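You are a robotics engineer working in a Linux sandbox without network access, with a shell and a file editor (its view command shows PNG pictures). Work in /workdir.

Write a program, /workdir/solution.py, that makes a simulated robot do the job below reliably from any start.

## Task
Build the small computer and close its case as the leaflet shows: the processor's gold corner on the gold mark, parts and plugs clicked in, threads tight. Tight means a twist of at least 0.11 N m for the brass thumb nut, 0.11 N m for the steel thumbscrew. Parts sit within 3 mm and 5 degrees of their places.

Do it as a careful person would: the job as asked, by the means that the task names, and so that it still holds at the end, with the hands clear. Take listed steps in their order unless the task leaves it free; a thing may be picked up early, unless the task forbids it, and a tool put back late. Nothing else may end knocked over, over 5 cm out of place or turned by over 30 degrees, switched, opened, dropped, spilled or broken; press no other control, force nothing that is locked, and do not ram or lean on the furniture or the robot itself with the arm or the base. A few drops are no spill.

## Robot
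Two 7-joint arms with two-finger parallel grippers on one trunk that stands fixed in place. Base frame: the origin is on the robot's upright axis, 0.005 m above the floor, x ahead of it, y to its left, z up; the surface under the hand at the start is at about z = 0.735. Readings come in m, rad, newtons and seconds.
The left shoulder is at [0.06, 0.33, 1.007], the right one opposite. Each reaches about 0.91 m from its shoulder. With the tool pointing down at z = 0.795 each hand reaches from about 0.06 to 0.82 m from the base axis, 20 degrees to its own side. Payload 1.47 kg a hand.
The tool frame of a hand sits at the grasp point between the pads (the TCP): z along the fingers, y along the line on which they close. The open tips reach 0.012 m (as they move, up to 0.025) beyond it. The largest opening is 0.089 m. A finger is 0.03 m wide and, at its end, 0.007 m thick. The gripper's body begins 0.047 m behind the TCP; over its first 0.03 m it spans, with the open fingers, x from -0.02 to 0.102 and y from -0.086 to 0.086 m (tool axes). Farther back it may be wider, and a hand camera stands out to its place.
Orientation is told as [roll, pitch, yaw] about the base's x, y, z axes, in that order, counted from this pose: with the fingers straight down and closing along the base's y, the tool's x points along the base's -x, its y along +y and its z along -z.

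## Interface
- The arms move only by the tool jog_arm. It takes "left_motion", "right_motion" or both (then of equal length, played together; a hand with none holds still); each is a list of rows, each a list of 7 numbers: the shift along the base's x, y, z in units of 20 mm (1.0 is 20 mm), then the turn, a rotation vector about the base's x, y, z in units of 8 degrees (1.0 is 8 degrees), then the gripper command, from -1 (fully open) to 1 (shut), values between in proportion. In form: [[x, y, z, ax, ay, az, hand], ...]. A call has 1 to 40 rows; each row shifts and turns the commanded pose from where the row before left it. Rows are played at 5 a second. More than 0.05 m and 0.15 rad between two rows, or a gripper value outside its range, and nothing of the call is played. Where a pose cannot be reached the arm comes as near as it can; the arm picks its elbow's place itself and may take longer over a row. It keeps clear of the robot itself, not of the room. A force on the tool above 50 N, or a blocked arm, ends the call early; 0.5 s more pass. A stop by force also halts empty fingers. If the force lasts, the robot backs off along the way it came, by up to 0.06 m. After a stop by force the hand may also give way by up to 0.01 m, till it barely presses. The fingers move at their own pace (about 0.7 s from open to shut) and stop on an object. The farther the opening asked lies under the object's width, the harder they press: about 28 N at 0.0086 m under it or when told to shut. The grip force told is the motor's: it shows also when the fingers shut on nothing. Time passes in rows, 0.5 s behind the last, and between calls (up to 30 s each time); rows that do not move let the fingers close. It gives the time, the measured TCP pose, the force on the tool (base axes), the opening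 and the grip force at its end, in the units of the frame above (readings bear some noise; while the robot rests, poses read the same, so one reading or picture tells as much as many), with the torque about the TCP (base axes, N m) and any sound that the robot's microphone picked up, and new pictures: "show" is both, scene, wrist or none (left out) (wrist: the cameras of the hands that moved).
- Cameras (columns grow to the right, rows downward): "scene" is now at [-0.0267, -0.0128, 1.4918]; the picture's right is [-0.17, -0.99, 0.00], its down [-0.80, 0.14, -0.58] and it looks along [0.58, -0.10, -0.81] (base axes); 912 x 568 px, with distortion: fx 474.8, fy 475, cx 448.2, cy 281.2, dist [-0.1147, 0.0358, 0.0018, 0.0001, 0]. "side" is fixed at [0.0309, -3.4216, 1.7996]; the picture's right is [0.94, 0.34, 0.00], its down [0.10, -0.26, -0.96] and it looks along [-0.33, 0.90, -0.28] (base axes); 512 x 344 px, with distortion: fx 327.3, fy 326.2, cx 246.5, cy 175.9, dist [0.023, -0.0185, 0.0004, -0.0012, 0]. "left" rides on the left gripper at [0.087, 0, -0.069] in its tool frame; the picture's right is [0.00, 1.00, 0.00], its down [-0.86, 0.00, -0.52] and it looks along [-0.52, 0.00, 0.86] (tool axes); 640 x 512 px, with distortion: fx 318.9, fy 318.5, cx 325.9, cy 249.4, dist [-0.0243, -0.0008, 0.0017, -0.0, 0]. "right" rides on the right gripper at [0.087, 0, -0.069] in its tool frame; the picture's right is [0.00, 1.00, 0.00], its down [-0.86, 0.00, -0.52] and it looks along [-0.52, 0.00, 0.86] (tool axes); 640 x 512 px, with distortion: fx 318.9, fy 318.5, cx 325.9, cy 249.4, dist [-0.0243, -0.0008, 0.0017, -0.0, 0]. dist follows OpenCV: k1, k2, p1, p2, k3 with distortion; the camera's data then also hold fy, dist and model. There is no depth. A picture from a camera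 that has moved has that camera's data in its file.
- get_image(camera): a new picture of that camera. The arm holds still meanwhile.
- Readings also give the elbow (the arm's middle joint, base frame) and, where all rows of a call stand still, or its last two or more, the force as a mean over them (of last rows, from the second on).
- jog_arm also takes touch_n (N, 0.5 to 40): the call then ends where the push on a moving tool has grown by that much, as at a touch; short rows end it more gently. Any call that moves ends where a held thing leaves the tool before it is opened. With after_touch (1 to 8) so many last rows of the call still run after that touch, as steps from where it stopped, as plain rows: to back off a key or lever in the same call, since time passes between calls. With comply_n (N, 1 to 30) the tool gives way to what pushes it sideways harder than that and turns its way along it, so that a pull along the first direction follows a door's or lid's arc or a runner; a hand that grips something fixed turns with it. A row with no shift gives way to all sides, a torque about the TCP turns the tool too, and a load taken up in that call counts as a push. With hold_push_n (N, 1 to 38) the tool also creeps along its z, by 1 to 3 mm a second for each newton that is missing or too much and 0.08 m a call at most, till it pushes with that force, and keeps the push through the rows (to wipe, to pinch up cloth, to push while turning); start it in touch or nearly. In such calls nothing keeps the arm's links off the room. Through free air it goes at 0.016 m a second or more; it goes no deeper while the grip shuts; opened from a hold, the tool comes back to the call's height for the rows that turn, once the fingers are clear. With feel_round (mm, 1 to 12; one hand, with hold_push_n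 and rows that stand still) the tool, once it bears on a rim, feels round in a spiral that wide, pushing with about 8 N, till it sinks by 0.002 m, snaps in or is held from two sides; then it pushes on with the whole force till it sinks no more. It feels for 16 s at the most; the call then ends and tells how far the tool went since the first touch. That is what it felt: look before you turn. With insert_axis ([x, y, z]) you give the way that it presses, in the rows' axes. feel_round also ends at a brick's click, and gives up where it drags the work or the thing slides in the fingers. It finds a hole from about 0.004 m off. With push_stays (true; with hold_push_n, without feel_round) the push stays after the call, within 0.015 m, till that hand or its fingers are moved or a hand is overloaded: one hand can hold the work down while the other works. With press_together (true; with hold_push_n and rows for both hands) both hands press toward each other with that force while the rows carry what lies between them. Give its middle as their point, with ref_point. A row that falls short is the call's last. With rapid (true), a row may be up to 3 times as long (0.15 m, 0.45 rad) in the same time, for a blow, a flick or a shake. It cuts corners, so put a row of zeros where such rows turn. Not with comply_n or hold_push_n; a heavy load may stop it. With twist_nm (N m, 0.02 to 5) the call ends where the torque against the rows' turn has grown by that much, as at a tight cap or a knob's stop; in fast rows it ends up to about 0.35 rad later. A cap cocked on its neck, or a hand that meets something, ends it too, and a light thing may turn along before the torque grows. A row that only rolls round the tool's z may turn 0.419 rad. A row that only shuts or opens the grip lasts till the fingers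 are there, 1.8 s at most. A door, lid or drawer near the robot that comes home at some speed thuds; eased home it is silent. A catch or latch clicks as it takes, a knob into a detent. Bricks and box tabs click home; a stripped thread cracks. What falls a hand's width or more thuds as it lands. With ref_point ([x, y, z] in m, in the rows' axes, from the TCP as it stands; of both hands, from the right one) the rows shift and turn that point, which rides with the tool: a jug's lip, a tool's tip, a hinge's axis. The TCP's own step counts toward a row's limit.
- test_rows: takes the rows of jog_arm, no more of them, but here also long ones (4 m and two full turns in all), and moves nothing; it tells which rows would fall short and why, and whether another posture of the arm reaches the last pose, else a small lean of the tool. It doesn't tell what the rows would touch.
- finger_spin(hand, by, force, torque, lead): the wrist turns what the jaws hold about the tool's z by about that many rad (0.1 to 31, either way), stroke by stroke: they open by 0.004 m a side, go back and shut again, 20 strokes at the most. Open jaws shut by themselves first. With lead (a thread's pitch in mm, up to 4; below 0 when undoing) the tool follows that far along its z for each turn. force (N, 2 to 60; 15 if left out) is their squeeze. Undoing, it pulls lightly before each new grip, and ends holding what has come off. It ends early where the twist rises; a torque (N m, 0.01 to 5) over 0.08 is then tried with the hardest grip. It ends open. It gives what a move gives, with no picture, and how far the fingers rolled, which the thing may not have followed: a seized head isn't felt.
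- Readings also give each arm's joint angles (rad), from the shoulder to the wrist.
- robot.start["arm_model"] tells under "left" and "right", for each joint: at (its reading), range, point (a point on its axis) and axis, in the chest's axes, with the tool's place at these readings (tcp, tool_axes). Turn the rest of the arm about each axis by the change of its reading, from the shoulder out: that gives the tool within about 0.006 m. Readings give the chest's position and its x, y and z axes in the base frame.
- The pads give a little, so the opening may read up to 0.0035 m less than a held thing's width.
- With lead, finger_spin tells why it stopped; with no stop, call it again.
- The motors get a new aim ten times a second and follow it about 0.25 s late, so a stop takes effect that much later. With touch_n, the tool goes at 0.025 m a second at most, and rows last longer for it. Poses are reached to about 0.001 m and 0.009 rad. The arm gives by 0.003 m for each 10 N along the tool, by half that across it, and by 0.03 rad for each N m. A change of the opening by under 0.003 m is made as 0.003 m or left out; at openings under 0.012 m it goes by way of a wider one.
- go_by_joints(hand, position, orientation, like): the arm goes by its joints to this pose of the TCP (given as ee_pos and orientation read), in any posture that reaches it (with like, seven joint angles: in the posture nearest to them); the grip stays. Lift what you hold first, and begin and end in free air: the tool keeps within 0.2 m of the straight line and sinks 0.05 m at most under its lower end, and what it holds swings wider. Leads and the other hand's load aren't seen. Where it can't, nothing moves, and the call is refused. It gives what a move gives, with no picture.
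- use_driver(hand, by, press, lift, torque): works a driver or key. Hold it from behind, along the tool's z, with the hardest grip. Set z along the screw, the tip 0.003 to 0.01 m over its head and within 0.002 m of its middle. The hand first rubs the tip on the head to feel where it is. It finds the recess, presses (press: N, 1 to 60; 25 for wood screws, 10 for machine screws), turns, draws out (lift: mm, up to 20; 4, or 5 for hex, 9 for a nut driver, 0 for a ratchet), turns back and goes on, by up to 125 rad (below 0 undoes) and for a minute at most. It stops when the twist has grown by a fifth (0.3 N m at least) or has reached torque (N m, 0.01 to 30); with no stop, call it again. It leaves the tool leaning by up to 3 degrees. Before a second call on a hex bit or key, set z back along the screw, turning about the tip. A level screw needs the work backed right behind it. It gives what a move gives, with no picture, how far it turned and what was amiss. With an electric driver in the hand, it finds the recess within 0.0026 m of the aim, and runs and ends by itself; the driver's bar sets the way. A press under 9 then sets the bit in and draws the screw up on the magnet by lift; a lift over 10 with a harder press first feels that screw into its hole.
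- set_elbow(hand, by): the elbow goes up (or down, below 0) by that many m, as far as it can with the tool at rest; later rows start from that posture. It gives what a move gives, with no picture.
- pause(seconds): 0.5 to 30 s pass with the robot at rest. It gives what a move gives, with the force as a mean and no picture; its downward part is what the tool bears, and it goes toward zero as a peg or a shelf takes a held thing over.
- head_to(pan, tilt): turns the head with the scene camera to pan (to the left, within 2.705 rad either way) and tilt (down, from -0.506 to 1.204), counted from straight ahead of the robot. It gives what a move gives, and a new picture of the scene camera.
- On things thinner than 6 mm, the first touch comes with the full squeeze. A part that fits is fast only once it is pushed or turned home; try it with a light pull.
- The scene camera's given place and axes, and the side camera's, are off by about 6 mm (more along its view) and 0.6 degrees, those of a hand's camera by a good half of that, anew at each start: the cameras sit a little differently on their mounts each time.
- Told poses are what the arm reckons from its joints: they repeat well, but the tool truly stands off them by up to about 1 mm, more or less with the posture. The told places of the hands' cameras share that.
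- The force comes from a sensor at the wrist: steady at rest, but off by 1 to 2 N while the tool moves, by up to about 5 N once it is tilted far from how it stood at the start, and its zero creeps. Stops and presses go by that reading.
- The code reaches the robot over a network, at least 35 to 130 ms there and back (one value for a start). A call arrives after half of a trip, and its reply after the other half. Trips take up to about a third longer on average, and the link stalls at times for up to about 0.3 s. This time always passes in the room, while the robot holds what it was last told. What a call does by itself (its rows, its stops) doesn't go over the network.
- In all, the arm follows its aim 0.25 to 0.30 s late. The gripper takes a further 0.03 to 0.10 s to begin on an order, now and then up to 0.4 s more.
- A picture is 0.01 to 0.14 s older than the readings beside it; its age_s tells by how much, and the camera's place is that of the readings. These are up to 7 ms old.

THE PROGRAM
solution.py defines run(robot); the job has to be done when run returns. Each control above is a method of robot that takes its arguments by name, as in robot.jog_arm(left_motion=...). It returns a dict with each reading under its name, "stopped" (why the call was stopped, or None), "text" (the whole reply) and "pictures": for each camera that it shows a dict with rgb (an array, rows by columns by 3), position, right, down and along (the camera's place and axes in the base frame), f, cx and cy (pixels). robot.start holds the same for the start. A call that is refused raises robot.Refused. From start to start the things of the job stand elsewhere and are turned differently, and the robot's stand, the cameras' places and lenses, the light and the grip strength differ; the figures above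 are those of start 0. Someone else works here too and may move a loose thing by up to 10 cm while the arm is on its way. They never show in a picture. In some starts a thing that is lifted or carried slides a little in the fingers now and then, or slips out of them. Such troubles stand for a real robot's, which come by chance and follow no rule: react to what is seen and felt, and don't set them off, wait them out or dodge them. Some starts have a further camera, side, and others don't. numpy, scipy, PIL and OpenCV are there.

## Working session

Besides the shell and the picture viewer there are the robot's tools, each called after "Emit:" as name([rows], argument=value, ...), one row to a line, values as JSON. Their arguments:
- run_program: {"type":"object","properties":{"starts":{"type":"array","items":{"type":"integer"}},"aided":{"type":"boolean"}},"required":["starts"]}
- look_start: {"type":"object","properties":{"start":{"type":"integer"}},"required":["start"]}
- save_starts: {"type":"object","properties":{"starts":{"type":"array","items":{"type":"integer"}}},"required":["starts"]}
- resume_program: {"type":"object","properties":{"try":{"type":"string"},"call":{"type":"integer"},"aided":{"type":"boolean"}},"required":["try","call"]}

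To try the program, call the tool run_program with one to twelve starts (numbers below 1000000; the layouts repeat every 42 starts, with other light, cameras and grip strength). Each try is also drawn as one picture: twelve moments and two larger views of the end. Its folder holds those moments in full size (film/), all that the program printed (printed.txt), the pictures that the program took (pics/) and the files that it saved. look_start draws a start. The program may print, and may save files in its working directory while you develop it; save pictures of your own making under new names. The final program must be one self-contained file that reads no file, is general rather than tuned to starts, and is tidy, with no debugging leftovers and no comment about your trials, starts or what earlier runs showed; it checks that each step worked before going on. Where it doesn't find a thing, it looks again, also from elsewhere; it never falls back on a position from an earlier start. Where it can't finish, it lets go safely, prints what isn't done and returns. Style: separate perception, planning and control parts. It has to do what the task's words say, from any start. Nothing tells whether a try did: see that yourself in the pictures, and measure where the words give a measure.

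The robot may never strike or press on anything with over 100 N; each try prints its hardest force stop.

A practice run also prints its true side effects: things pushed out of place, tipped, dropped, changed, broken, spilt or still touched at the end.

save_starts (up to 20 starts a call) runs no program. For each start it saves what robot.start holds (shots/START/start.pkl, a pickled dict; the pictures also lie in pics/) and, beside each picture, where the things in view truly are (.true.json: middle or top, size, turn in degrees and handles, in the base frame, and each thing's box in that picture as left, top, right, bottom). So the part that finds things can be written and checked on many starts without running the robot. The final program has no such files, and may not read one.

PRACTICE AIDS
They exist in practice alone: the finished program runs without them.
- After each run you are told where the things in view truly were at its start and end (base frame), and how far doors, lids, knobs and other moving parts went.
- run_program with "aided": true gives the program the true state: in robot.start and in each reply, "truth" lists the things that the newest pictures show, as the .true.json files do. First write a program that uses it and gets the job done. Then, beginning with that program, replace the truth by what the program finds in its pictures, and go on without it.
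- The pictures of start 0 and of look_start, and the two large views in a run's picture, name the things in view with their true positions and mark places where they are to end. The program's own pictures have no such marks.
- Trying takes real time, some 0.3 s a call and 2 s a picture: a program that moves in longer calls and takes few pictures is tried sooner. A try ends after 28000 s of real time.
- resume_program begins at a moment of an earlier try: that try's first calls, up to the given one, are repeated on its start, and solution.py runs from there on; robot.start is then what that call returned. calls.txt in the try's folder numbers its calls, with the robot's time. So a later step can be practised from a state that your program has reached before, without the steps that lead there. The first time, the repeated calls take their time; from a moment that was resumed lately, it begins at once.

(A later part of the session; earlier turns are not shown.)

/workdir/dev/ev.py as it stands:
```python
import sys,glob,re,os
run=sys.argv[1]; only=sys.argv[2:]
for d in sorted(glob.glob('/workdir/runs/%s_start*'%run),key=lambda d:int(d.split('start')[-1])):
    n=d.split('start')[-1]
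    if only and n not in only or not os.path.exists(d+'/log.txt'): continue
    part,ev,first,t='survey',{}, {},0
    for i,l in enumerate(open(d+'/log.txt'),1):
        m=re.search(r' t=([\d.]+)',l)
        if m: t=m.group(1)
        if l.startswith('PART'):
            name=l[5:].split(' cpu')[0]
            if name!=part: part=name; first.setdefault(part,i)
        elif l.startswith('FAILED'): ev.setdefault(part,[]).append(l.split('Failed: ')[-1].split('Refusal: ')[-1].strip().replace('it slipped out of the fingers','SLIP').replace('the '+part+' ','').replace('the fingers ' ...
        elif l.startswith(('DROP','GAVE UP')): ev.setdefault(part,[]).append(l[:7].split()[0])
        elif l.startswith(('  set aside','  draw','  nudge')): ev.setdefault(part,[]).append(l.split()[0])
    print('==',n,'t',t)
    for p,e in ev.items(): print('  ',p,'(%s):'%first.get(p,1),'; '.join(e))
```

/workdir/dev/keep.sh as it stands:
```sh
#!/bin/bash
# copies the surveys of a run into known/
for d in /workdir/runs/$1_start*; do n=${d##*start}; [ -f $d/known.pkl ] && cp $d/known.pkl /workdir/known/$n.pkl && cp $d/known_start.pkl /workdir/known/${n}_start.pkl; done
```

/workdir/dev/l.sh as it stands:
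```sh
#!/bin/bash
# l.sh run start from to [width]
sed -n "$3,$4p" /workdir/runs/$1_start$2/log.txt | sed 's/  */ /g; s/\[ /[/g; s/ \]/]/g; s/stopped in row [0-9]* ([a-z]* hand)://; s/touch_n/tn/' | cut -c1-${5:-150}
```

Emit:
run_program(starts=[100,101,102,103,104,105,106,107,108,109,110,111])

```text
start 100: the program ran to its end; ended at 3134 s after 1639 calls; force stops 0; side effects: none; picture: runs/031_start100/film.png
truly, at the start (base frame, m): black case hood middle [0.561, -0.414, 0.812], turned -109.0 degrees; square processor middle [0.337, 0.128, 0.754], turned -98.0 degrees; low fan cooler middle [0.398, 0.274, 0.756], turned -13.0 degrees; blue memory module middle [0.566, 0.44, 0.758], turned -96.0 degrees; blue memory module middle [0.562, 0.402, 0.758], turned -96.0 degrees; green network card middle [0.558, 0.353, 0.779], turned -96.0 degrees; red sound card middle [0.553, 0.308, 0.779], turned -96.0 degrees; solid-state disk middle [0.426, 0.427, 0.791], turned -100.0 degrees; solid-state disk middle [0.386, 0.434, 0.791], turned -100.0 degrees; solid-state disk middle [0.347, 0.441, 0.791], turned -100.0 degrees; clock cell middle [0.33, 0.072, 0.75], turned -98.0 degrees; brass thumb nut middle [0.551, 0.234, 0.743], turned -153.0 degrees; brass thumb nut middle [0.247, 0.015, 0.74], turned 60.0 degrees; orange heat sink middle [0.659, 0.195, 0.746], turned -142.0 degrees; white case fan middle [0.465, 0.216, 0.766], turned -90.0 degrees; black power plug middle [0.526, -0.166, 0.787], turned 82.0 degrees
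truly, at the end (base frame, m): black case hood middle [0.491, -0.013, 0.818], turned -98.0 degrees; low fan cooler middle [0.493, 0.038, 0.783], turned 83.0 degrees; green network card middle [0.569, 0.119, 0.79], turned -97.0 degrees; red sound card middle [0.564, 0.08, 0.79], turned -97.0 degrees; white case fan middle [0.591, -0.001, 0.816], turned -97.0 degrees; steel thumbscrew middle [0.602, 0.05, 0.862], turned 52.0 degrees; steel thumbscrew middle [0.582, -0.104, 0.862], turned -77.0 degrees; disk holder middle [0.386, 0.434, 0.751], turned -100.0 degrees; card holder middle [0.558, 0.372, 0.749], turned -97.0 degrees
The computer is built and its case is closed.

start 101: the program ran to its end; ended at 2650 s after 1400 calls; force stops 0; side effects: none; picture: runs/031_start101/film.png
truly, at the start (base frame, m): black case hood middle [0.43, -0.405, 0.811], turned -77.0 degrees; square processor middle [0.272, 0.099, 0.753], turned -88.0 degrees; low fan cooler middle [0.369, 0.239, 0.755], turned -177.0 degrees; blue memory module middle [0.49, 0.432, 0.757], turned -90.0 degrees; blue memory module middle [0.49, 0.394, 0.757], turned -90.0 degrees; green network card middle [0.491, 0.345, 0.778], turned -91.0 degrees; red sound card middle [0.491, 0.299, 0.778], turned -91.0 degrees; solid-state disk middle [0.37, 0.414, 0.79], turned -94.0 degrees; solid-state disk middle [0.33, 0.417, 0.79], turned -94.0 degrees; solid-state disk middle [0.29, 0.419, 0.79], turned -94.0 degrees; clock cell middle [0.274, 0.042, 0.749], turned -88.0 degrees; brass thumb nut middle [0.29, 0.225, 0.742], turned 61.0 degrees; brass thumb nut middle [0.249, -0.053, 0.743], turned -7.0 degrees; orange heat sink middle [0.293, 0.325, 0.745], turned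 142.0 degrees; white case fan middle [0.606, 0.287, 0.747], turned -64.0 degrees; black power plug middle [0.513, -0.157, 0.786], turned 92.0 degrees
truly, at the end (base frame, m): black case hood middle [0.455, -0.013, 0.817], turned -88.0 degrees; low fan cooler middle [0.448, 0.039, 0.782], turned -88.0 degrees; green network card middle [0.51, 0.131, 0.789], turned -88.0 degrees; red sound card middle [0.511, 0.091, 0.789], turned -88.0 degrees; white case fan middle [0.552, 0.016, 0.815], turned -88.0 degrees; steel thumbscrew middle [0.554, 0.068, 0.861], turned -179.0 degrees; steel thumbscrew middle [0.558, -0.088, 0.861], turned -19.0 degrees; disk holder middle [0.33, 0.417, 0.75], turned -94.0 degrees; card holder middle [0.49, 0.362, 0.748], turned -90.0 degrees
The computer is built and its case is closed.

start 102: the program ran to its end; ended at 2598 s after 1415 calls; force stops 0; side effects: none; picture: runs/031_start102/film.png
truly, at the start (base frame, m): black case hood middle [0.383, -0.519, 0.808], turned 79.0 degrees; square processor middle [0.376, 0.067, 0.751], turned -99.0 degrees; low fan cooler middle [0.452, 0.24, 0.752], turned -99.0 degrees; blue memory module middle [0.628, 0.384, 0.754], turned -97.0 degrees; blue memory module middle [0.623, 0.346, 0.754], turned -97.0 degrees; green network card middle [0.619, 0.297, 0.775], turned -97.0 degrees; red sound card middle [0.613, 0.252, 0.775], turned -97.0 degrees; solid-state disk middle [0.493, 0.35, 0.787], turned -93.0 degrees; solid-state disk middle [0.453, 0.353, 0.787], turned -93.0 degrees; solid-state disk middle [0.413, 0.355, 0.787], turned -93.0 degrees; clock cell middle [0.367, 0.01, 0.746], turned -99.0 degrees; brass thumb nut middle [0.407, 0.123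, 0.739], turned -46.0 degrees; brass thumb nut middle [0.346, 0.122, 0.739], turned -121.0 degrees; orange heat sink middle [0.421, 0.177, 0.742], turned -78.0 degrees; white case fan middle [0.609, 0.163, 0.745], turned 26.0 degrees; black power plug middle [0.567, -0.229, 0.784], turned 81.0 degrees
truly, at the end (base frame, m): black case hood middle [0.534, -0.077, 0.814], turned -99.0 degrees; low fan cooler middle [0.537, -0.025, 0.779], turned 82.0 degrees; red sound card middle [0.608, 0.015, 0.786], turned -98.0 degrees; clock cell middle [0.458, 0.011, 0.759], turned 81.0 degrees; orange heat sink middle [0.492, 0.059, 0.759], turned 81.0 degrees; steel thumbscrew middle [0.624, -0.169, 0.859], turned 18.0 degrees; steel thumbscrew middle [0.647, -0.015, 0.859], turned 159.0 degrees; disk holder middle [0.452, 0.353, 0.747], turned -93.0 degrees
The computer is built and its case is closed.

start 103: the program ran to its end; ended at 2706 s after 1460 calls; force stops 0; side effects: none; picture: runs/031_start103/film.png
truly, at the start (base frame, m): black case hood middle [0.374, -0.446, 0.806], turned -90.0 degrees; square processor middle [0.277, 0.055, 0.749], turned -91.0 degrees; low fan cooler middle [0.259, 0.184, 0.75], turned 10.0 degrees; blue memory module middle [0.566, 0.367, 0.752], turned -93.0 degrees; blue memory module middle [0.564, 0.329, 0.752], turned -93.0 degrees; green network card middle [0.563, 0.28, 0.773], turned -93.0 degrees; red sound card middle [0.56, 0.234, 0.773], turned -93.0 degrees; solid-state disk middle [0.426, 0.351, 0.785], turned -96.0 degrees; solid-state disk middle [0.386, 0.355, 0.785], turned -96.0 degrees; solid-state disk middle [0.347, 0.359, 0.785], turned -96.0 degrees; clock cell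 middle [0.276, -0.002, 0.744], turned -91.0 degrees; brass thumb nut middle [0.208, 0.02, 0.737], turned 121.0 degrees; brass thumb nut middle [0.537, -0.329, 0.737], turned 0.0 degrees; orange heat sink middle [0.314, 0.445, 0.74], turned -88.0 degrees; white case fan middle [0.385, 0.205, 0.743], turned 14.0 degrees; black power plug middle [0.494, -0.207, 0.782], turned 90.0 degrees
truly, at the end (base frame, m): black case hood middle [0.44, -0.062, 0.812], turned -90.0 degrees; low fan cooler middle [0.435, -0.009, 0.777], turned 90.0 degrees; green network card middle [0.499, 0.081, 0.784], turned -90.0 degrees; red sound card middle [0.499, 0.041, 0.784], turned -89.0 degrees; clock cell middle [0.351, 0.014, 0.756], turned 90.0 degrees; orange heat sink middle [0.377, 0.067, 0.757], turned 90.0 degrees; white case fan middle [0.537, -0.035, 0.81], turned -90.0 degrees; steel thumbscrew middle [0.541, 0.017, 0.857], turned 92.0 degrees; steel thumbscrew middle [0.541, -0.139, 0.857], turned 83.0 degrees; disk holder middle [0.386, 0.355, 0.745], turned -96.0 degrees; card holder middle [0.562, 0.296, 0.744], turned -93.0 degrees
The computer is built and its case is closed.

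start 104: the program ran to its end; ended at 2781 s after 1505 calls; force stops 0; side effects: none; picture: runs/031_start104/film.png
truly, at the start (base frame, m): black case hood middle [0.556, -0.423, 0.811], turned 172.0 degrees; square processor middle [0.326, 0.063, 0.754], turned -87.0 degrees; low fan cooler middle [0.34, 0.255, 0.755], turned -114.0 degrees; blue memory module middle [0.504, 0.399, 0.757], turned -73.0 degrees; blue memory module middle [0.515, 0.363, 0.757], turned -73.0 degrees; green network card middle [0.531, 0.316, 0.778], turned -73.0 degrees; red sound card middle [0.544, 0.272, 0.778], turned -73.0 degrees; solid-state disk middle [0.394, 0.372, 0.79], turned -87.0 degrees; solid-state disk middle [0.354, 0.37, 0.79], turned -87.0 degrees; solid-state disk middle [0.314, 0.368, 0.79], turned -87.0 degrees; clock cell middle [0.329, 0.006, 0.749], turned -87.0 degrees; brass thumb nut middle [0.319, -0.29, 0.742], turned -49.0 degrees; brass thumb nut middle [0.297, -0.03, 0.744], turned -79.0 degrees; orange heat sink middle [0.654, 0.189, 0.745], turned -157.0 degrees; white case fan middle [0.311, 0.15, 0.748], turned 22.0 degrees; black power plug middle [0.573, -0.187, 0.787], turned 93.0 degrees
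truly, at the end (base frame, m): black case hood middle [0.511, -0.043, 0.817], turned -87.0 degrees; low fan cooler middle [0.503, 0.008, 0.782], turned -87.0 degrees; blue memory module middle [0.507, -0.068, 0.768], turned -87.0 degrees; green network card middle [0.563, 0.101, 0.789], turned -87.0 degrees; red sound card middle [0.565, 0.061, 0.789], turned -87.0 degrees; white case fan middle [0.607, -0.013, 0.815], turned -87.0 degrees; steel thumbscrew middle [0.616, -0.116, 0.862], turned 23.0 degrees; steel thumbscrew middle [0.608, 0.04, 0.862], turned 89.0 degrees; disk holder middle [0.353, 0.37, 0.75], turned -87.0 degrees; card holder middle [0.524, 0.331, 0.749], turned -73.0 degrees
The computer is built and its case is closed.

start 105: the program ran to its end; ended at 3246 s after 1473 calls; force stops 0; side effects: none; picture: runs/031_start105/film.png
truly, at the start (base frame, m): black case hood middle [0.712, -0.374, 0.822], turned -65.0 degrees; square processor middle [0.39, 0.08, 0.764], turned -78.0 degrees; low fan cooler middle [0.447, 0.289, 0.766], turned -177.0 degrees; blue memory module middle [0.546, 0.464, 0.768], turned -68.0 degrees; blue memory module middle [0.561, 0.428, 0.768], turned -68.0 degrees; green network card middle [0.58, 0.384, 0.789], turned -68.0 degrees; red sound card middle [0.598, 0.341, 0.789], turned -68.0 degrees; solid-state disk middle [0.424, 0.452, 0.801], turned -89.0 degrees; solid-state disk middle [0.384, 0.452, 0.801], turned -89.0 degrees; solid-state disk middle [0.344, 0.451, 0.801], turned -89.0 degrees; clock cell middle [0.402, 0.024, 0.76], turned -78.0 degrees; brass thumb nut middle [0.403, -0.142, 0.753], turned 4.0 degrees; brass thumb nut middle [0.439, 0.011, 0.754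], turned 39.0 degrees; orange heat sink middle [0.701, 0.21, 0.756], turned 142.0 degrees; white case fan middle [0.359, 0.182, 0.758], turned 49.0 degrees; black power plug middle [0.675, -0.127, 0.797], turned 102.0 degrees
truly, at the end (base frame, m): black case hood middle [0.712, -0.374, 0.822], turned -65.0 degrees; low fan cooler middle [0.574, 0.053, 0.793], turned 102.0 degrees; blue memory module middle [0.59, -0.021, 0.779], turned -78.0 degrees; blue memory module middle [0.585, 0.003, 0.779], turned -78.0 degrees; green network card middle [0.618, 0.155, 0.8], turned -77.0 degrees; red sound card middle [0.626, 0.116, 0.8], turned -77.0 degrees; solid-state disk middle [0.424, 0.452, 0.801], turned -89.0 degrees; solid-state disk middle [0.384, 0.452, 0.801], turned -89.0 degrees; solid-state disk middle [0.344, 0.451, 0.801], turned -89.0 degrees; clock cell middle [0.488, 0.058, 0.772], turned 102.0 degrees; brass thumb nut middle [0.617, 0.063, 0.801], turned 136.0 degrees; brass thumb nut middle [0.531, 0.044, 0.801], turned -57.0 degrees; orange heat sink middle [0.502, 0.115, 0.773], turned 103.0 degrees; white case fan middle [0.68, 0.05, 0.826], turned -78.0 degrees; black power plug middle [0.676, -0.128, 0.798], turned -77.0 degrees; red data plug middle [0.54, -0.06, 0.779], turned 103.0 degrees
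Gave up, as the fingers have no room to take the power plug.
Not done: power plug, rear disk, middle disk, front disk, hood, left thumbscrew, right thumbscrew.

start 106: the program ran to its end; ended at 2613 s after 1369 calls; force stops 0; side effects: none; picture: runs/031_start106/film.png
truly, at the start (base frame, m): black case hood middle [0.471, -0.513, 0.818], turned -99.0 degrees; square processor middle [0.394, 0.015, 0.76], turned -103.0 degrees; low fan cooler middle [0.465, 0.264, 0.761], turned -67.0 degrees; blue memory module middle [0.714, 0.355, 0.763], turned -126.0 degrees; blue memory module middle [0.692, 0.324, 0.763], turned -126.0 degrees; green network card middle [0.664, 0.284, 0.784], turned -126.0 degrees; red sound card middle [0.637, 0.247, 0.784], turned -126.0 degrees; solid-state disk middle [0.531, 0.396, 0.796], turned -92.0 degrees; solid-state disk middle [0.491, 0.397, 0.796], turned -92.0 degrees; solid-state disk middle [0.451, 0.398, 0.796], turned -92.0 degrees; clock cell middle [0.382, -0.041, 0.755], turned -103.0 degrees; brass thumb nut middle [0.387, 0.098, 0.749], turned -180.0 degrees; brass thumb nut middle [0.32, -0.04, 0.749], turned -140.0 degrees; orange heat sink middle [0.543, 0.181, 0.751], turned 78.0 degrees; white case fan middle [0.632, 0.144, 0.771], turned -115.0 degrees; black power plug middle [0.557, -0.24, 0.793], turned 77.0 degrees
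truly, at the end (base frame, m): black case hood middle [0.534, -0.084, 0.824], turned -103.0 degrees; low fan cooler middle [0.54, -0.033, 0.788], turned -102.0 degrees; green network card middle [0.623, 0.04, 0.796], turned -103.0 degrees; red sound card middle [0.614, 0.001, 0.796], turned -103.0 degrees; white case fan middle [0.635, -0.081, 0.822], turned -102.0 degrees; steel thumbscrew middle [0.617, -0.183, 0.868], turned 152.0 degrees; steel thumbscrew middle [0.651, -0.031, 0.868], turned -14.0 degrees; disk holder middle [0.49, 0.397, 0.756], turned -92.0 degrees
The computer is built and its case is closed.

start 107: the program ran to its end; ended at 2895 s after 1714 calls; force stops 1, the hardest at 50 N; side effects: none; picture: runs/031_start107/film.png
truly, at the start (base frame, m): black case hood middle [0.536, -0.355, 0.814], turned 28.0 degrees; square processor middle [0.3, 0.129, 0.756], turned -87.0 degrees; low fan cooler middle [0.299, 0.314, 0.757], turned -81.0 degrees; blue memory module middle [0.49, 0.482, 0.759], turned -88.0 degrees; blue memory module middle [0.491, 0.444, 0.759], turned -88.0 degrees; green network card middle [0.494, 0.395, 0.78], turned -88.0 degrees; red sound card middle [0.496, 0.349, 0.78], turned -88.0 degrees; solid-state disk middle [0.363, 0.423, 0.792], turned -109.0 degrees; solid-state disk middle [0.325, 0.436, 0.792], turned -109.0 degrees; solid-state disk middle [0.287, 0.449, 0.792], turned -109.0 degrees; clock cell middle [0.303, 0.072, 0.751], turned -87.0 degrees; brass thumb nut middle [0.271, -0.017, 0.745], turned 180.0 degrees; brass thumb nut middle [0.338, -0.022, 0.746], turned 164.0 degrees; orange heat sink middle [0.318, 0.221, 0.747], turned 76.0 degrees; white case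 fan middle [0.629, 0.294, 0.75], turned -129.0 degrees; black power plug middle [0.546, -0.123, 0.789], turned 93.0 degrees
truly, at the end (base frame, m): black case hood middle [0.536, -0.355, 0.814], turned 28.0 degrees; low fan cooler middle [0.47, 0.083, 0.784], turned 92.0 degrees; blue memory module middle [0.472, 0.007, 0.771], turned -88.0 degrees; blue memory module middle [0.472, 0.031, 0.77], turned -88.0 degrees; green network card middle [0.53, 0.175, 0.792], turned -88.0 degrees; red sound card middle [0.532, 0.135, 0.792], turned -87.0 degrees; solid-state disk middle [0.363, 0.423, 0.792], turned -109.0 degrees; solid-state disk middle [0.325, 0.436, 0.792], turned -109.0 degrees; solid-state disk middle [0.287, 0.449, 0.792], turned -109.0 degrees; clock cell middle [0.386, 0.102, 0.763], turned -88.0 degrees; brass thumb nut middle [0.513, 0.084, 0.793], turned -131.0 degrees; brass thumb nut middle [0.425, 0.081, 0.793], turned 49.0 degrees; orange heat sink middle [0.409, 0.156, 0.765], turned -88.0 degrees; white case fan middle [0.573, 0.061, 0.818], turned -88.0 degrees; black power plug middle [0.508, -0.058, 0.8], turned 178.0 degrees; red data plug middle [0.417, -0.024, 0.77], turned 90.0 degrees
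Gave up, as the left hand was stopped on its way.
Not done: power plug, rear disk, middle disk, front disk, hood, left thumbscrew, right thumbscrew.

start 108: the program ran to its end; ended at 3038 s after 1591 calls; force stops 0; side effects: none; picture: runs/031_start108/film.png
truly, at the start (base frame, m): black case hood middle [0.614, -0.364, 0.81], turned -177.0 degrees; square processor middle [0.325, 0.111, 0.753], turned -78.0 degrees; low fan cooler middle [0.321, 0.317, 0.754], turned -89.0 degrees; blue memory module middle [0.44, 0.514, 0.756], turned -73.0 degrees; blue memory module middle [0.451, 0.478, 0.756], turned -73.0 degrees; green network card middle [0.467, 0.431, 0.777], turned -73.0 degrees; red sound card middle [0.481, 0.388, 0.777], turned -73.0 degrees; solid-state disk middle [0.309, 0.469, 0.789], turned -70.0 degrees; solid-state disk middle [0.272, 0.455, 0.789], turned -70.0 degrees; solid-state disk middle [0.234, 0.442, 0.789], turned -70.0 degrees; clock cell middle [0.336, 0.055, 0.748], turned -78.0 degrees; brass thumb nut middle [0.27, 0.071, 0.74], turned 77.0 degrees; brass thumb nut middle [0.407, -0.192, 0.742], turned -148.0 degrees; orange heat sink middle [0.322, 0.238, 0.744], turned -71.0 degrees; white case fan middle [0.578, 0.293, 0.747], turned -174.0 degrees; black power plug middle [0.608, -0.098, 0.786], turned 102.0 degrees
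truly, at the end (base frame, m): black case hood middle [0.525, 0.033, 0.816], turned -78.0 degrees; low fan cooler middle [0.509, 0.084, 0.781], turned 101.0 degrees; green network card middle [0.553, 0.185, 0.789], turned -78.0 degrees; red sound card middle [0.561, 0.146, 0.789], turned -78.0 degrees; white case fan middle [0.615, 0.079, 0.815], turned -78.0 degrees; steel thumbscrew middle [0.64, -0.022, 0.861], turned -179.0 degrees; steel thumbscrew middle [0.608, 0.131, 0.861], turned -56.0 degrees; card holder middle [0.461, 0.447, 0.748], turned -72.0 degrees; disk holder middle [0.271, 0.455, 0.749], turned -70.0 degrees
The computer is built and its case is closed.

start 109: the program ran to its end; ended at 2607 s after 1387 calls; force stops 0; side effects: none; picture: runs/031_start109/film.png
truly, at the start (base frame, m): black case hood middle [0.525, -0.473, 0.82], turned -160.0 degrees; square processor middle [0.38, 0.055, 0.762], turned -94.0 degrees; low fan cooler middle [0.465, 0.186, 0.763], turned -11.0 degrees; blue memory module middle [0.627, 0.37, 0.765], turned -89.0 degrees; blue memory module middle [0.628, 0.332, 0.765], turned -89.0 degrees; green network card middle [0.631, 0.283, 0.786], turned -89.0 degrees; red sound card middle [0.631, 0.237, 0.786], turned -89.0 degrees; solid-state disk middle [0.499, 0.373, 0.798], turned -91.0 degrees; solid-state disk middle [0.459, 0.374, 0.798], turned -91.0 degrees; solid-state disk middle [0.419, 0.375, 0.798], turned -91.0 degrees; clock cell middle [0.376, -0.002, 0.757], turned -94.0 degrees; brass thumb nut middle [0.424, -0.016, 0.751], turned -16.0 degrees; brass thumb nut middle [0.321, -0.102, 0.751], turned 146.0 degrees; orange heat sink middle [0.689, 0.17, 0.753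], turned -17.0 degrees; white case fan middle [0.554, 0.159, 0.773], turned -120.0 degrees; black power plug middle [0.596, -0.223, 0.795], turned 86.0 degrees
truly, at the end (base frame, m): black case hood middle [0.551, -0.075, 0.826], turned -94.0 degrees; low fan cooler middle [0.549, -0.022, 0.79], turned -94.0 degrees; red sound card middle [0.617, 0.024, 0.798], turned -94.0 degrees; steel thumbscrew middle [0.647, -0.159, 0.87], turned -39.0 degrees; disk holder middle [0.458, 0.375, 0.758], turned -92.0 degrees; card holder middle [0.629, 0.3, 0.757], turned -89.0 degrees
The computer is built and its case is closed.

start 110: the program ran to its end; ended at 3378 s after 1881 calls; force stops 0; side effects: none; picture: runs/031_start110/film.png
truly, at the start (base frame, m): black case hood middle [0.454, -0.475, 0.811], turned -34.0 degrees; square processor middle [0.328, 0.062, 0.754], turned -99.0 degrees; low fan cooler middle [0.371, 0.281, 0.755], turned 85.0 degrees; blue memory module middle [0.619, 0.374, 0.757], turned -78.0 degrees; blue memory module middle [0.627, 0.337, 0.757], turned -78.0 degrees; green network card middle [0.639, 0.29, 0.778], turned -78.0 degrees; red sound card middle [0.649, 0.245, 0.778], turned -78.0 degrees; solid-state disk middle [0.488, 0.406, 0.79], turned -69.0 degrees; solid-state disk middle [0.45, 0.392, 0.79], turned -69.0 degrees; solid-state disk middle [0.413, 0.378, 0.79], turned -69.0 degrees; clock cell middle [0.319, 0.006, 0.749], turned -99.0 degrees; brass thumb nut middle [0.322, -0.166, 0.742], turned 173.0 degrees; brass thumb nut middle [0.34, -0.129, 0.754], turned -17.0 degrees; orange heat sink middle [0.319, 0.2, 0.745], turned -138.0 degrees; white case fan middle [0.679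, 0.043, 0.748], turned -13.0 degrees; black power plug middle [0.518, -0.234, 0.787], turned 81.0 degrees
truly, at the end (base frame, m): black case hood middle [0.487, -0.082, 0.817], turned -99.0 degrees; low fan cooler middle [0.492, -0.024, 0.782], turned -8.0 degrees; green network card middle [0.568, 0.05, 0.789], turned -100.0 degrees; red sound card middle [0.562, 0.01, 0.789], turned -100.0 degrees; solid-state disk middle [0.374, -0.19, 0.797], turned 81.0 degrees; solid-state disk middle [0.404, -0.195, 0.797], turned -99.0 degrees; solid-state disk middle [0.434, -0.199, 0.797], turned -99.0 degrees; white case fan middle [0.588, -0.071, 0.815], turned -99.0 degrees; steel thumbscrew middle [0.6, -0.02, 0.862], turned -71.0 degrees; steel thumbscrew middle [0.575, -0.174, 0.862], turned 42.0 degrees; disk holder middle [0.45, 0.392, 0.75], turned -68.0 degrees
The computer is built and its case is closed.

start 111: the program ran to its end; ended at 2859 s after 1535 calls; force stops 0; side effects: none; picture: runs/031_start111/film.png
truly, at the start (base frame, m): black case hood middle [0.532, -0.452, 0.814], turned 176.0 degrees; square processor middle [0.308, 0.088, 0.756], turned -94.0 degrees; low fan cooler middle [0.384, 0.221, 0.758], turned -78.0 degrees; blue memory module middle [0.63, 0.328, 0.76], turned -97.0 degrees; blue memory module middle [0.625, 0.29, 0.76], turned -97.0 degrees; green network card middle [0.62, 0.242, 0.781], turned -97.0 degrees; red sound card middle [0.614, 0.196, 0.781], turned -97.0 degrees; solid-state disk middle [0.458, 0.394, 0.793], turned -101.0 degrees; solid-state disk middle [0.419, 0.402, 0.793], turned -101.0 degrees; solid-state disk middle [0.38, 0.41, 0.793], turned -101.0 degrees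; clock cell middle [0.304, 0.031, 0.752], turned -94.0 degrees; brass thumb nut middle [0.253, -0.019, 0.745], turned -137.0 degrees; brass thumb nut middle [0.324, 0.152, 0.745], turned -103.0 degrees; orange heat sink middle [0.277, 0.216, 0.748], turned 31.0 degrees; white case fan middle [0.579, 0.478, 0.75], turned -81.0 degrees; black power plug middle [0.521, -0.193, 0.79], turned 86.0 degrees
truly, at the end (base frame, m): black case hood middle [0.477, -0.044, 0.82], turned -94.0 degrees; low fan cooler middle [0.477, 0.009, 0.785], turned -94.0 degrees; green network card middle [0.548, 0.094, 0.792], turned -94.0 degrees; red sound card middle [0.545, 0.054, 0.792], turned -94.0 degrees; solid-state disk middle [0.374, -0.16, 0.8], turned 85.0 degrees; solid-state disk middle [0.404, -0.162, 0.8], turned 86.0 degrees; clock cell middle [0.396, 0.039, 0.765], turned 86.0 degrees; orange heat sink middle [0.426, 0.09, 0.765], turned -95.0 degrees; steel thumbscrew middle [0.573, -0.129, 0.865], turned 21.0 degrees; steel thumbscrew middle [0.586, 0.027, 0.865], turned -75.0 degrees; disk holder middle [0.517, 0.289, 0.753], turned -96.0 degrees
The computer is built and its case is closed.
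```

```bash
cd /workdir && dev/keep.sh 031; python3 dev/ev.py 031 | cut -c1-700
```

```text
== 100 t 3133.8
   processor (94): is not fast in its seat@142
   case fan (982): it has twisted in the fingers@998; SLIP@1001
   power plug (1145): set; set; nudge; have no room to take the power plu@1223; nudge; have no room to take the power plu@1248; nudge; have no room to take the power plu@1273; met something@1331; met something@1352; met something@1372
== 101 t 2650.4
== 102 t 2597.9
   hood (1353): set
== 103 t 2705.7
   right memory module (735): SLIP@756; nudge; have no room to take the right mem@782
   hood (1421): did not go into its seat@1463
== 104 t 2780.9
   hood (1457): set
== 105 t 3245.7
   processor (102): is not fast in its seat@151
   clock cell (603): did not go into its seat@645
   power plug (1174): missed it@1193; missed it@1220; met something@1247; nudge; have no room to take the power plu@1272; nudge; have no room to take the power plu@1319; nudge; have no room to take the power plu@1346; missed it@1408; nudge; have no room to take the power plu@1480; was not found@1513; was not found@1559; was not found@1605; was not found@1634; was not found@1762; was not found@1836; was not found@1885; nudge; have no room to take the power plu@1905
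== 106 t 2612.7
   clock cell (535): SLIP@550
   left memory module (681): the left hand was stopped on its w@705
== 107 t 2895.4
   power plug (1140): did not click in@1234; did not click in@1302; did not click in@1376; did not click in@1424; did not click in@1490; did not go into its seat@1566; did not click in@1616; set; it could not be told where lies@1748; nudge; have no room to take the power plu@1848; nudge; have no room to take the power plu@1972; nudge; have no room to take the power plu@2044; nudge; have no room to take the power plu@2114; nudge; have no room to take the power plu@2136; the left hand was stopped on its w@2185; the left hand was stopped on its w@2190; the left hand was stopped on its w@2195; set
== 108 t 3038.0
   heat sink (629): SLIP@674
   left thumbscrew (1578): have no room to take the left thum@1607
   right thumbscrew (1807): SLIP@1892
== 109 t 2607.2
   hood (1317): set
== 110 t 3378.0
   cooler (149): the right hand was stopped on its @185; SLIP@193; missed it@277; missed it@367
   front thumb nut (642): missed it@698; missed it@719; is held otherwise than it seemed@746
   left memory module (1057): did not go into its seat@1153; did not go into its seat@1238
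   network card (1479): SLIP@1498
== 111 t 2859.1
   clock cell (565): SLIP@580
   rear disk (1237): did not go into its seat@1323
   hood (1488): set
   left thumbscrew (1543): SLIP@1570
```

```bash
cd /workdir && dev/l.sh 031 107 1140 1310 170 | grep -v "anchor" | cut -c1-150
```

```text
PART power plug cpu 176
 pick right 6 cost 7.94 width 29.3 open 42.0 [577. -121.6 809.7 180. 0. -177.3]
 #872 t=1529.9 L go_ p [399.4 340.8 1130.1] err [-0.6 0.8 0.1] F [-0.2 0. 0.] w 17.6 q [0. -0.44 -0.03 2. -0.01 1.59 -0.02]
 #873 t=1533.5 R go_ p [394.3 -273.9 1090.3] err [-0.1 0.3 0.3] F [0.3 0. -0.4] w 0.0 q [0.18 -0.81 0.02 2.48 -0.07 1.07 0.22]
 #875 t=1535.9 R go_ p [529.4 -126.5 1090.6] err [0. -0.8 0.6] F [0.6 -0.3 0.1] w 0.0 q [0.35 -0.17 0.12 2. -0.2 0.96 0.56]
 #877 t=1537.5 R go_ p [528.8 27.2 1090.3] err [-0.6 -0.1 0.4] F [0.8 -0.3 -0.3] w 0.0 q [0.8 0.14 -0.06 1.63 -0.29 1.09 0.84]
 #879 t=1540.0 R go_ p [414. 134.3 1090.4] err [0.7 -0.9 0.4] F [0.4 0. -0.1] w 0.0 {'UNLIKE': [-0.24, 0.0, 0.24, -0.0, -0.02, 0.0, 0.01]} q [0.83 0.0
 #881 t=1541.3 R jog p [414.1 134.5 1090.4] err [0.8 -0.7 0.4] F [0.3 0.1 -0.4] w 42.2 
 #882 t=1545.2 R go_ p [577.1 -121.9 914.2] err [0.1 -0.3 -0.5] F [0.2 0.2 -0.3] w 42.2 q [-0.36 0.49 0.89 1.75 -0.42 1.11 -2.53]
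 #883 t=1546.4 R jog p [577.3 -121.7 864.7] err [0.3 -0.1 -0.] F [0.4 0. -0.3] w 42.2 
 follow power plug near 0.59 far 0.58 c 0.63 n 221 moved [0.84 0.28 0.07 -0.01 0.01 -0.46]
 #885 t=1547.5 R jog p [577.9 -121.9 844.8] err [0.1 -0.4 -0.] F [0.6 0. -0.3] w 41.9 
 #886 t=1550.1 R jog {'tn': 6} p [578.2 -121.5 809.3] err [0.4 0. -0.5] F [0.5 -0.1 -0.5] w 42.2 
 #887 t=1552.4 R jog p [577.9 -121.6 810.2] err [0.1 -0.1 0.4] F [1.7 0.2 1.5] w 30.1 
 #888 t=1554.4 R jog {'tn': 14} p [577.7 -121.7 819.5] err [-0.1 -0.2 -0.3] F [0.4 0.3 -1.7] w 30.1 
 follow power plug near 0.73 far 0.76 c 0.61 n 300 moved [0.5 0.4 -0.33 1.06 2.35 -0.36]
 hand over 5 cost 5.41 + 2.48 [538.7 -94.9 825.2 143.9 1.7 -178.9] [495.8 -61.6 823.6 123.1 -12.3 20.8]
 #890 t=1557.5 R jog {'tn': 8} p [540.7 -96.6 824.6] err [2. -1.7 -0.6] F [2.4 -3. -4.7] w 30.1 
 #891 t=1558.5 L jog p [400.2 339.8 1130.1] err [0.2 -0.2 0.1] F [-0.4 -0.1 -0.1] w 28.5 
 #892 t=1561.8 L go_ p [439.7 9.7 886.8] err [-0.4 -0. -0.] F [-0.1 0.3 0.3] w 28.5 q [-0.78 -0.01 1.4 2.5 2.24 0.48 -1.23]
 #893 t=1562.8 L jog p [440.2 9.8 876.7] err [0. 0.1 -0.1] F [-0.4 0.4 0.3] w 28.5 
 #894 t=1564.0 L jog p [470.3 -46.2 836.2] err [-0.3 -0.5 -0.3] F [-0.4 0.6 0.2] w 28.5 
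 follow power plug near 0.68 far 0.70 c 0.62 n 300 moved [0.88 0.56 -0.79 -0.46 0.63 0.02]
 follow power plug near 0.59 far 0.65 c 0.49 n 99 moved [-1.28 -0.09 -1.43 -0.04 -0.23 2.55]
 #897 t=1565.1 L jog p [469.7 -43.4 836.5] err [-0.1 0.1 -0.3] F [-0.5 0.1 0.2] w 28.5 
 #898 t=1567.7 L jog {'tn': 6} p [496.6 -61.6 823.8] err [-0.5 -0.2 -0.3] F [-0.4 0.2 0.3] w 28.5 
 #899 t=1568.7 L jog p [496.6 -61.7 823.8] err [-0.5 -0.3 -0.3] F [-0.7 0.1 0.4] w 11.2 
 #900 t=1570.6 R jog p [540.3 -96. 824.8] err [1.6 -1.1 -0.4] F [0.1 0.3 0.2] w 40.6 
 #901 t=1572.0 R jog p [537.1 -159.1 914.3] err [-0.1 0.7 0.3] F [0.2 0.2 0.1] w 40.6 
 seat cost 1.41 open 16.8 [496. -29.5 796.4 -180. -21.9 2.7]
 #902 t=1572.8 R jog p [537.3 -159.3 924.] err [0.1 0.5 -0.] F [0.2 0. 0.2] w 40.6 
 #903 t=1574.3 R go_ p [536.6 -158.8 1084.4] err [-0. 0.3 0.4] F [-0.2 0.1 -0.2] w 40.6 q [-1.31 0.73 1.8 1.88 -0.17 1.13 -2.68]
 #904 t=1576.4 R go_ p [500.5 -303.1 954.9] err [0.2 -0.5 0.2] F [0.6 0.1 -0.5] w 40.6 q [-0.79 0.15 0.87 1.93 -0.06 1.35 -1.51]
 #905 t=1578.6 R go_ p [399.1 -430.2 1130.] err [-0.9 -0.2 0.] F [0.3 -0.3 -0.6] w 40.6 q [-0.34 -0.39 0.04 1.96 0.02 1.58 -0.3]
 #906 t=1581.0 L jog {'tn': 8} p [495.3 -30.5 814.2] err [-0.7 -1. 0.4] F [0. -3.8 -2.1] w 11.2 
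 #907 t=1582.2 R jog p [400.2 -430. 1130.] err [0.2 -0. 0.] F [0.4 0. -0.3] w 0.0 
 #908 t=1586.2 R go_ p [562.2 -127.8 914.1] err [0.3 -1.1 0.] F [0. 0.2 0.] w 0.0 q [0.18 0.45 -0.03 1.66 0.59 1.33 0.97]
 watch 
 follow power plug near 0.43 far 0.47 c 0.28 n 259 moved [-1.69 0.05 1.47 -1.53 3.78 -0.33]
 over seat [1.5 -1.08 16.55 -1.5 -3.71 -0.4]
 #911 t=1587.9 L jog {'tn': 9} p [497.9 -30. 816.5] err [0.1 -0.2 0.4] F [-0.3 -3.2 -1.9] w 10.9 
 follow power plug near 0.44 far 0.45 c 0.33 n 252 moved [-0.69 0.06 2.81 -0.07 3.2 -0.53]
 over seat [1.78 -0.05 15.06 0.14 -3.33 0.39]
 #914 t=1589.6 L jog {'tn': 9} p [498. -30.7 819.] err [-0.5 -1. -0.2] F [-0.1 -3. -2.] w 10.9 
 follow power plug near 0.43 far 0.43 c 0.35 n 248 moved [1.43 -0.6 3.2 -0.13 0.76 0.29]
 over seat [2.25 -0.15 14.83 0.07 -0.74 -0.47]
 #917 t=1591.7 L jog p [495.8 -31.1 816.9] err [-0.7 -0.7 0.9] F [0. -3. -1.2] w 10.9 
 #918 t=1594.9 L jog {'tn': 3} p [496.6 -31.2 803.8] err [0.1 -0.7 3.1] F [-1.1 -2.2 1.8] w 10.9 
 down? [0.47 -0.51 -0.7 0.24 -0.51 -0.08]
 #919 t=1596.1 L jog p [496.1 -31. 803.1] err [0.7 -1.2 5.4] F [0.1 -2.4 6.2] w 10.9 
 pressed 7 [0.1 0.6 7.4] [0.01 -0.11 -0.08] sank 0.7 over floor 0.5 False
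 #920 t=1597.3 L jog p [496.4 -30.8 803.] err [1.6 -1.9 8.5] F [0.1 -3.1 10.8] w 10.9 
 pressed 12 [0.1 -0.1 12.] [-0.04 -0.02 -0.06] sank 0.1 over floor 0.4 False
 #921 t=1598.5 L jog p [496.4 -30.8 803.] err [2.4 -2.4 11.8] F [0.1 -2.3 15.3] w 10.9 
 pressed 17 [0.1 0.7 16.5] [-0.04 0.05 -0.08] sank 0.0 over floor 0.4 False
 #922 t=1599.9 L jog p [496.9 -30.8 802.2] err [3.7 -3.5 14.8] F [2.3 -3.6 19.4] w 10.9 
 pressed 22 [2.3 -0.6 20.6] [-0.1 0.04 -0.05] sank 0.8 over floor -0.4 False
 #923 t=1601.3 L jog p [496. -31.2 802.5] err [-0.9 -0.4 0.3] F [-0.8 -0.9 1.9] w 10.9 
 #924 t=1607.3 L jog p [495.5 -31.1 802.1] err [-0.5 -1. 2.] F [-0.8 -0.3 4.2] w 10.9 
 wiggled 0.6 [-1.02 -0.39 -2.48 0.25 -0.05 -0.31] [0.02 -0.08 -0.08]
 #925 t=1608.7 L jog p [494.5 -31.2 802.6] err [-1. -0.1 0.5] F [-1.7 -0.3 2.] w 10.9 
 #926 t=1609.9 L jog p [494.9 -31.3 802.4] err [0.5 -2. 3.4] F [0.1 -1.4 6.7] w 10.9 
 pressed 7 [0.1 1.6 7.9] [0.03 -0.08 -0.06] sank 0.2 over floor -0.2 False
 #927 t=1611.1 L jog p [494.7 -31.4 802.5] err [-0.2 -0.1 0.1] F [-0.7 -0.4 1.] w 10.9 
 #928 t=1617.1 L jog p [495.5 -31.2 802.2] err [-0.5 -1.1 2.1] F [-1. -1.2 3.1] w 10.9 
 wiggled 1.2 [-0.98 -0.61 -2.37 0.08 -0.11 -0.12] [0.01 -0.09 -0.07]
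 #929 t=1618.3 L jog p [494.5 -31.6 802.7] err [-1. -0.4 0.5] F [-0.6 -0.8 1.3] w 10.9 
 #930 t=1619.5 L jog p [494.4 -31.3 802.3] err [-0.4 -1.9 3.5] F [-1.2 -2. 6.] w 10.9 
 pressed 7 [-1.2 1. 7.2] [-0.03 -0.06 -0.03] sank 0.4 over floor -0.3 False
 #931 t=1620.7 L jog p [493.5 -31.5 802.6] err [-0.9 -0.2 0.3] F [-0.3 -0.8 0.9] w 10.9 
 FELT power plug [-2.94 -0.91 -1.96 -0.03 -0.16 -0.15]
 #932 t=1622.1 L jog p [493.5 -31.3 802.6] err [-0.3 -1.9 3.9] F [-1.3 -1.7 6.4] w 10.9 
 pressed 7 [-1.3 1.3 7.6] [-0.02 -0.05 -0.02] sank 0.0 over floor 6.0 False
 #933 t=1623.3 L jog p [493.5 -31.2 802.5] err [0.9 -2.9 7.1] F [1. -3.4 10.1] w 10.9 
 pressed 12 [1. -0.4 11.3] [-0.09 -0.1 -0.05] sank 0.1 over floor 5.9 False
 #934 t=1624.5 L jog p [493.6 -31.4 802.5] err [1.5 -3.7 10.8] F [-0.2 -2.5 16.5] w 10.9 
 pressed 17 [-0.2 0.5 17.7] [-0.06 0.03 -0.05] sank -0.0 over floor 5.9 False
 #935 t=1625.7 L jog p [493.7 -31.2 802.2] err [2.3 -4.2 13.5] F [0.6 -2.7 19.9] w 11.2 
 pressed 22 [0.6 0.3 21.1] [-0.09 0.01 -0.06] sank 0.3 over floor 5.6 False
 #936 t=1627.2 L jog p [493.7 -31.2 802.2] err [2.9 -5.2 17.4] F [0. -3. 26.1] w 11.2 
 pressed 27 [0. 0. 27.3] [-0.1 -0.14 -0.06] sank 0.0 over floor 5.6 False
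 #937 t=1628.4 L jog p [493.6 -31. 802.1] err [3.6 -5.5 20.5] F [-0.9 -3. 30.8] w 11.2 
 pressed 32 [-0.9 0. 32.] [-0.13 -0.17 -0.04] sank 0.1 over floor 5.5 False
 #938 t=1629.6 L jog p [493.5 -31. 801.9] err [4.9 -5.9 23.8] F [1.2 -2.9 34.6] w 11.2 
 pressed 37 [1.2 0.1 35.8] [-0.13 -0.26 -0.07] sank 0.2 over floor 5.3 False
 #939 t=1631.0 L jog p [493.4 -30.9 801.7] err [5.1 -6.8 27.6] F [-0.6 -2.2 40.8] w 11.2 
 pressed 42 [-0.6 0.8 42.] [-0.14 -0.34 -0.04] sank 0.2 over floor 5.1 False
 #940 t=1632.8 L jog p [492.8 -30.9 802.] err [-0.6 0. 0.3] F [-1.1 -0.8 0.9] w 11.2 
 follow power plug near 0.39 far 0.48 c 0.36 n 225 moved [-1.66 0.44 4.62 -0.82 0.54 0.33]
 #943 t=1634.9 L jog {'tn': 5} p [492.9 -32.6 810.4] err [-0.5 -1.7 -0.7] F [0.4 -2.7 -1.8] w 11.2 
 #944 t=1636.1 L jog p [493.2 -33.6 810.4] err [0.3 -1. 0.] F [0.4 -2.6 -1.8] w 11.2 
FAILED <run_path>.Failed: the power plug did not click in
PART power plug cpu 180
 #945 t=1637.3 L jog {'tn': 14} p [492.3 -32.7 818.9] err [-0.6 -0.2 -1.5] F [1.3 -3.1 -4.1] w 11.2 
 seat cost 1.40 open 16.8 [493.4 -30.8 803.2 -177.4 -14.6 2.7]
 #946 t=1640.5 R go_ p [400.3 -429.1 1130.] err [0.3 0.9 -0.] F [0.6 0.1 -0.4] w 0.0 q [-0.21 -0.39 -0.06 1.96 -0.02 1.58 -0.26]
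 #947 t=1641.8 L jog {'tn': 8} p [492.8 -31.6 819.5] err [-0.5 -0.8 -1.1] F [0.7 -3.1 -2.9] w 10.9 
 #948 t=1646.4 R go_ p [596.4 -144.1 947.3] err [-0.1 -1. 0.] F [-0.1 0.2 -0.2] w 0.0 q [-0.07 0.55 0.17 1.48 0.62 1.46 -0.92]
 watch 
 follow power plug near 0.42 far 0.49 c 0.34 n 252 moved [1.66 0.22 1.3 0.11 0.49 -0.13]
 over seat [1.71 -1.36 15.5 -0.35 -0.3 -0.03]
 #951 t=1648.4 L jog p [491.3 -31.6 815.4] err [-0.2 -0.8 -0.1] F [0.8 -2.8 -1.7] w 10.9 
 #952 t=1651.6 L jog {'tn': 3} p [491.1 -31.5 802.4] err [-0.5 -0.7 1.3] F [-0.7 -2.6 1.3] w 10.9 
 down? [-0.33 -0.88 -1.62 -0.13 -0.18 -0.26]
 #953 t=1652.8 L jog p [491. -31.5 802.3] err [1. -1. 4.1] F [-0.6 -1.7 5.9] w 10.9 
 pressed 7 [-1.4 1.1 7.6] [-0.02 -0.06 -0.1] sank 0.1 over floor 0.2 False
 #954 t=1654.0 L jog p [490.9 -31.5 802.3] err [2.2 -1.9 7.5] F [2. -3.1 9.6] w 10.9 
 pressed 12 [1.2 -0.3 11.3] [-0.08 -0.11 -0.07] sank -0.0 over floor 0.2 False
 #955 t=1655.2 L jog p [491.1 -31.5 802.2] err [2.7 -2.6 11.] F [-0.9 -3.1 16.3] w 10.9 
 pressed 17 [-1.7 -0.3 18.] [-0.09 -0.2 -0.1] sank 0.1 over floor 0.1 False
 #956 t=1656.5 L jog p [491. -31.8 802.2] err [4.4 -2.8 13.9] F [3. -2.1 19.7] w 10.9 
 pressed 22 [2.2 0.7 21.4] [-0.08 -0.05 -0.08] sank -0.0 over floor 0.1 False
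 #957 t=1657.9 L jog p [490.6 -31.9 802.7] err [-0.4 -0.1 0.5] F [-0.8 -0.8 1.3] w 10.9 
 #958 t=1663.9 L jog p [490.7 -31.6 802.4] err [-0.3 -1.2 2.1] F [-0.7 -2. 3.5] w 10.9 
 wiggled 0.6 [-0.98 -0.86 -1.69 -0.01 0.1 -0.23] [0.03 -0.19 -0.08]
 #959 t=1665.1 L jog p [490.5 -32.1 802.6] err [-0.2 -0.5 0.2] F [-1. -1.7 1.] w 10.9 
 #960 t=1666.3 L jog p [489.7 -32.1 802.4] err [0.6 -1.3 3.3] F [0.7 -2.8 4.7] w 10.9 
 pressed 7 [-0.1 0. 6.4] [0.01 -0.11 -0.07] sank 0.2 over floor 0.3 False
 #961 t=1667.5 L jog p [489.6 -31.9 802.4] err [1.5 -1.7 7.1] F [0.8 -2.7 10.5] w 10.9 
 pressed 12 [0. 0.1 12.2] [-0.03 -0.07 -0.07] sank 0.0 over floor 0.3 False
 #962 t=1668.7 L jog p [489.7 -32. 802.3] err [2.3 -2.4 10.2] F [2. -2.3 14.4] w 10.9 
 pressed 17 [1.2 0.5 16.1] [-0.06 -0.09 -0.09] sank 0.1 over floor 0.2 False
 #963 t=1669.9 L jog p [489.7 -31.9 802.2] err [2.5 -3.5 13.9] F [-0.1 -1.2 20.6] w 10.9 
 pressed 22 [-0.9 1.6 22.3] [-0.03 0.05 0.01] sank 0.1 over floor 0.1 False
 #964 t=1671.3 L jog p [489.1 -32. 802.3] err [-0.6 -0.1 0.1] F [-0.8 -0.8 0.7] w 10.9 
 #965 t=1677.3 L jog p [490.7 -31.6 802.2] err [-0.3 -1.2 2.2] F [-1.3 -1.7 3.6] w 10.9 
 wiggled 1.2 [-0.83 -0.92 -1.85 -0.13 -0.07 -0.08] [-0.01 -0.16 -0.09]
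 #966 t=1678.5 L jog p [489.7 -32.1 802.6] err [-1. -0.5 0.4] F [-0.2 -1.7 0.9] w 10.9 
 #967 t=1679.8 L jog p [489.6 -32. 802.2] err [0. -1.4 3.3] F [-0.2 -1.6 4.8] w 10.9 
 pressed 7 [-1. 1.2 6.5] [0. -0.11 -0.11] sank 0.4 over floor 0.1 False
 #968 t=1681.2 L jog p [489.6 -31.8 802.2] err [1.3 -2.4 7.3] F [1.6 -3.4 9.6] w 10.9 
 pressed 12 [0.8 -0.6 11.3] [-0.14 -0.07 -0.01] sank 0.0 over floor 0.1 False
 #969 t=1682.4 L jog p [489.5 -31.7 802.2] err [1.8 -2.7 10.9] F [1.6 -3.1 14.8] w 10.9 
 pressed 17 [0.8 -0.3 16.5] [-0.13 -0.02 -0.09] sank -0.0 over floor 0.1 False
 #970 t=1683.6 L jog p [489.6 -31.9 802.1] err [2.4 -3.4 14.3] F [-3. -2.8 22.4] w 10.9 
 pressed 22 [-3.8 0. 24.1] [-0.08 -0.52 -0.25] sank 0.1 over floor 0.0 False
 #971 t=1685.0 L jog p [489.8 -32. 803.2] err [0.2 -0.1 1.1] F [-0.1 -1.5 0.6] w 10.9 
 FELT power plug [-1.5 -1.25 -0.77 -0.07 -0.36 -0.18]
 #972 t=1686.2 L jog p [488.5 -31.6 802.] err [-0. -0.9 3.4] F [0.7 -1.9 4.9] w 10.9 
 pressed 7 [-0.1 0.9 6.6] [-0.03 -0.1 -0.09] sank 1.2 over floor 4.8 False
 #973 t=1687.6 L jog p [488.5 -31.5 802.] err [0.8 -2. 7.1] F [2. -4.3 9.8] w 10.9 
 pressed 12 [1.2 -1.5 11.5] [-0.13 -0.11 -0.06] sank 0.0 over floor 4.8 False
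 #974 t=1688.8 L jog p [488.7 -31.6 801.9] err [1.5 -1.9 10.3] F [0.1 -1.4 15.2] w 10.9 
 pressed 17 [-0.7 1.4 16.9] [0. -0.02 -0.04] sank 0.1 over floor 4.7 False
 #975 t=1690.2 L jog p [488.8 -31.5 801.9] err [2.6 -3.1 14.] F [1.5 -3.5 20.3] w 10.9 
 pressed 22 [0.7 -0.7 22.] [-0.09 -0.01 -0.05] sank 0.0 over floor 4.7 False
 #976 t=1691.4 L jog p [488.7 -31.4 801.8] err [3. -3.2 17.1] F [1.2 -2.7 25.3] w 10.9 
 pressed 27 [0.4 0.1 27.] [-0.05 -0.06 -0.08] sank 0.1 over floor 4.6 False
 #977 t=1692.6 L jog p [488.6 -31.3 801.7] err [3.5 -3.8 20.3] F [1.6 -3.3 28.7] w 11.2 
 pressed 32 [0.8 -0.5 30.4] [-0.09 -0.13 -0.06] sank 0.1 over floor 4.5 False
 #978 t=1694.0 L jog p [488.6 -31.6 801.6] err [4.2 -4.7 24.5] F [-0.6 -1.8 35.9] w 11.2 
 pressed 37 [-1.4 1. 37.6] [0. -0.25 -0.07] sank 0.1 over floor 4.4 False
 #979 t=1695.2 L jog p [488.6 -31.4 801.5] err [5.6 -5.4 27.7] F [1.6 -2.5 39.] w 11.2 
 pressed 42 [0.8 0.3 40.7] [-0.06 -0.4 0.01] sank 0.1 over floor 4.3 False
 #980 t=1697.0 L jog p [487.3 -31.2 801.9] err [-1.3 0.2 0.3] F [0.4 -2.5 0.6] w 11.2 
 follow power plug near 0.35 far 0.34 c 0.35 n 222 moved [0.23 0.48 1.83 -0.05 -3.33 0.05]
 #983 t=1699.1 L jog {'tn': 5} p [488. -31.7 810.] err [-0.6 -0.3 -1.] F [0.9 -2.5 -1.8] w 11.2 
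 #984 t=1700.3 L jog p [487.2 -32. 809.7] err [-0.8 -0.3 -0.3] F [1.2 -2.8 -1.5] w 11.2 
FAILED <run_path>.Failed: the power plug did not click in
PART power plug cpu 183
 #985 t=1701.5 L jog {'tn': 14} p [486.9 -31.5 817.5] err [-1.1 0.2 -2.5] F [2.2 -3.2 -3.7] w 10.9 
 seat cost 1.41 open 16.8 [485.6 -30.9 799.6 -177.8 -18.3 2.4]
 #986 t=1704.4 R go_ p [401.1 -429.9 1129.] err [1.1 0.1 -1.] F [0.8 0.4 -0.3] w 0.0 q [-0.21 -0.39 -0.06 1.96 -0.02 1.57 -0.26]
 #987 t=1705.7 L jog {'tn': 8} p [485.1 -30.5 815.5] err [-0.5 0.4 -1.5] F [2.2 -3.2 -3.6] w 10.9 
 #988 t=1708.3 R go_ p [562. -124.4 911.6] err [0.5 0.9 -0.4] F [0.4 0.4 0.] w 0.0 q [0.17 0.45 -0.01 1.66 0.58 1.32 0.98]
 watch 
```

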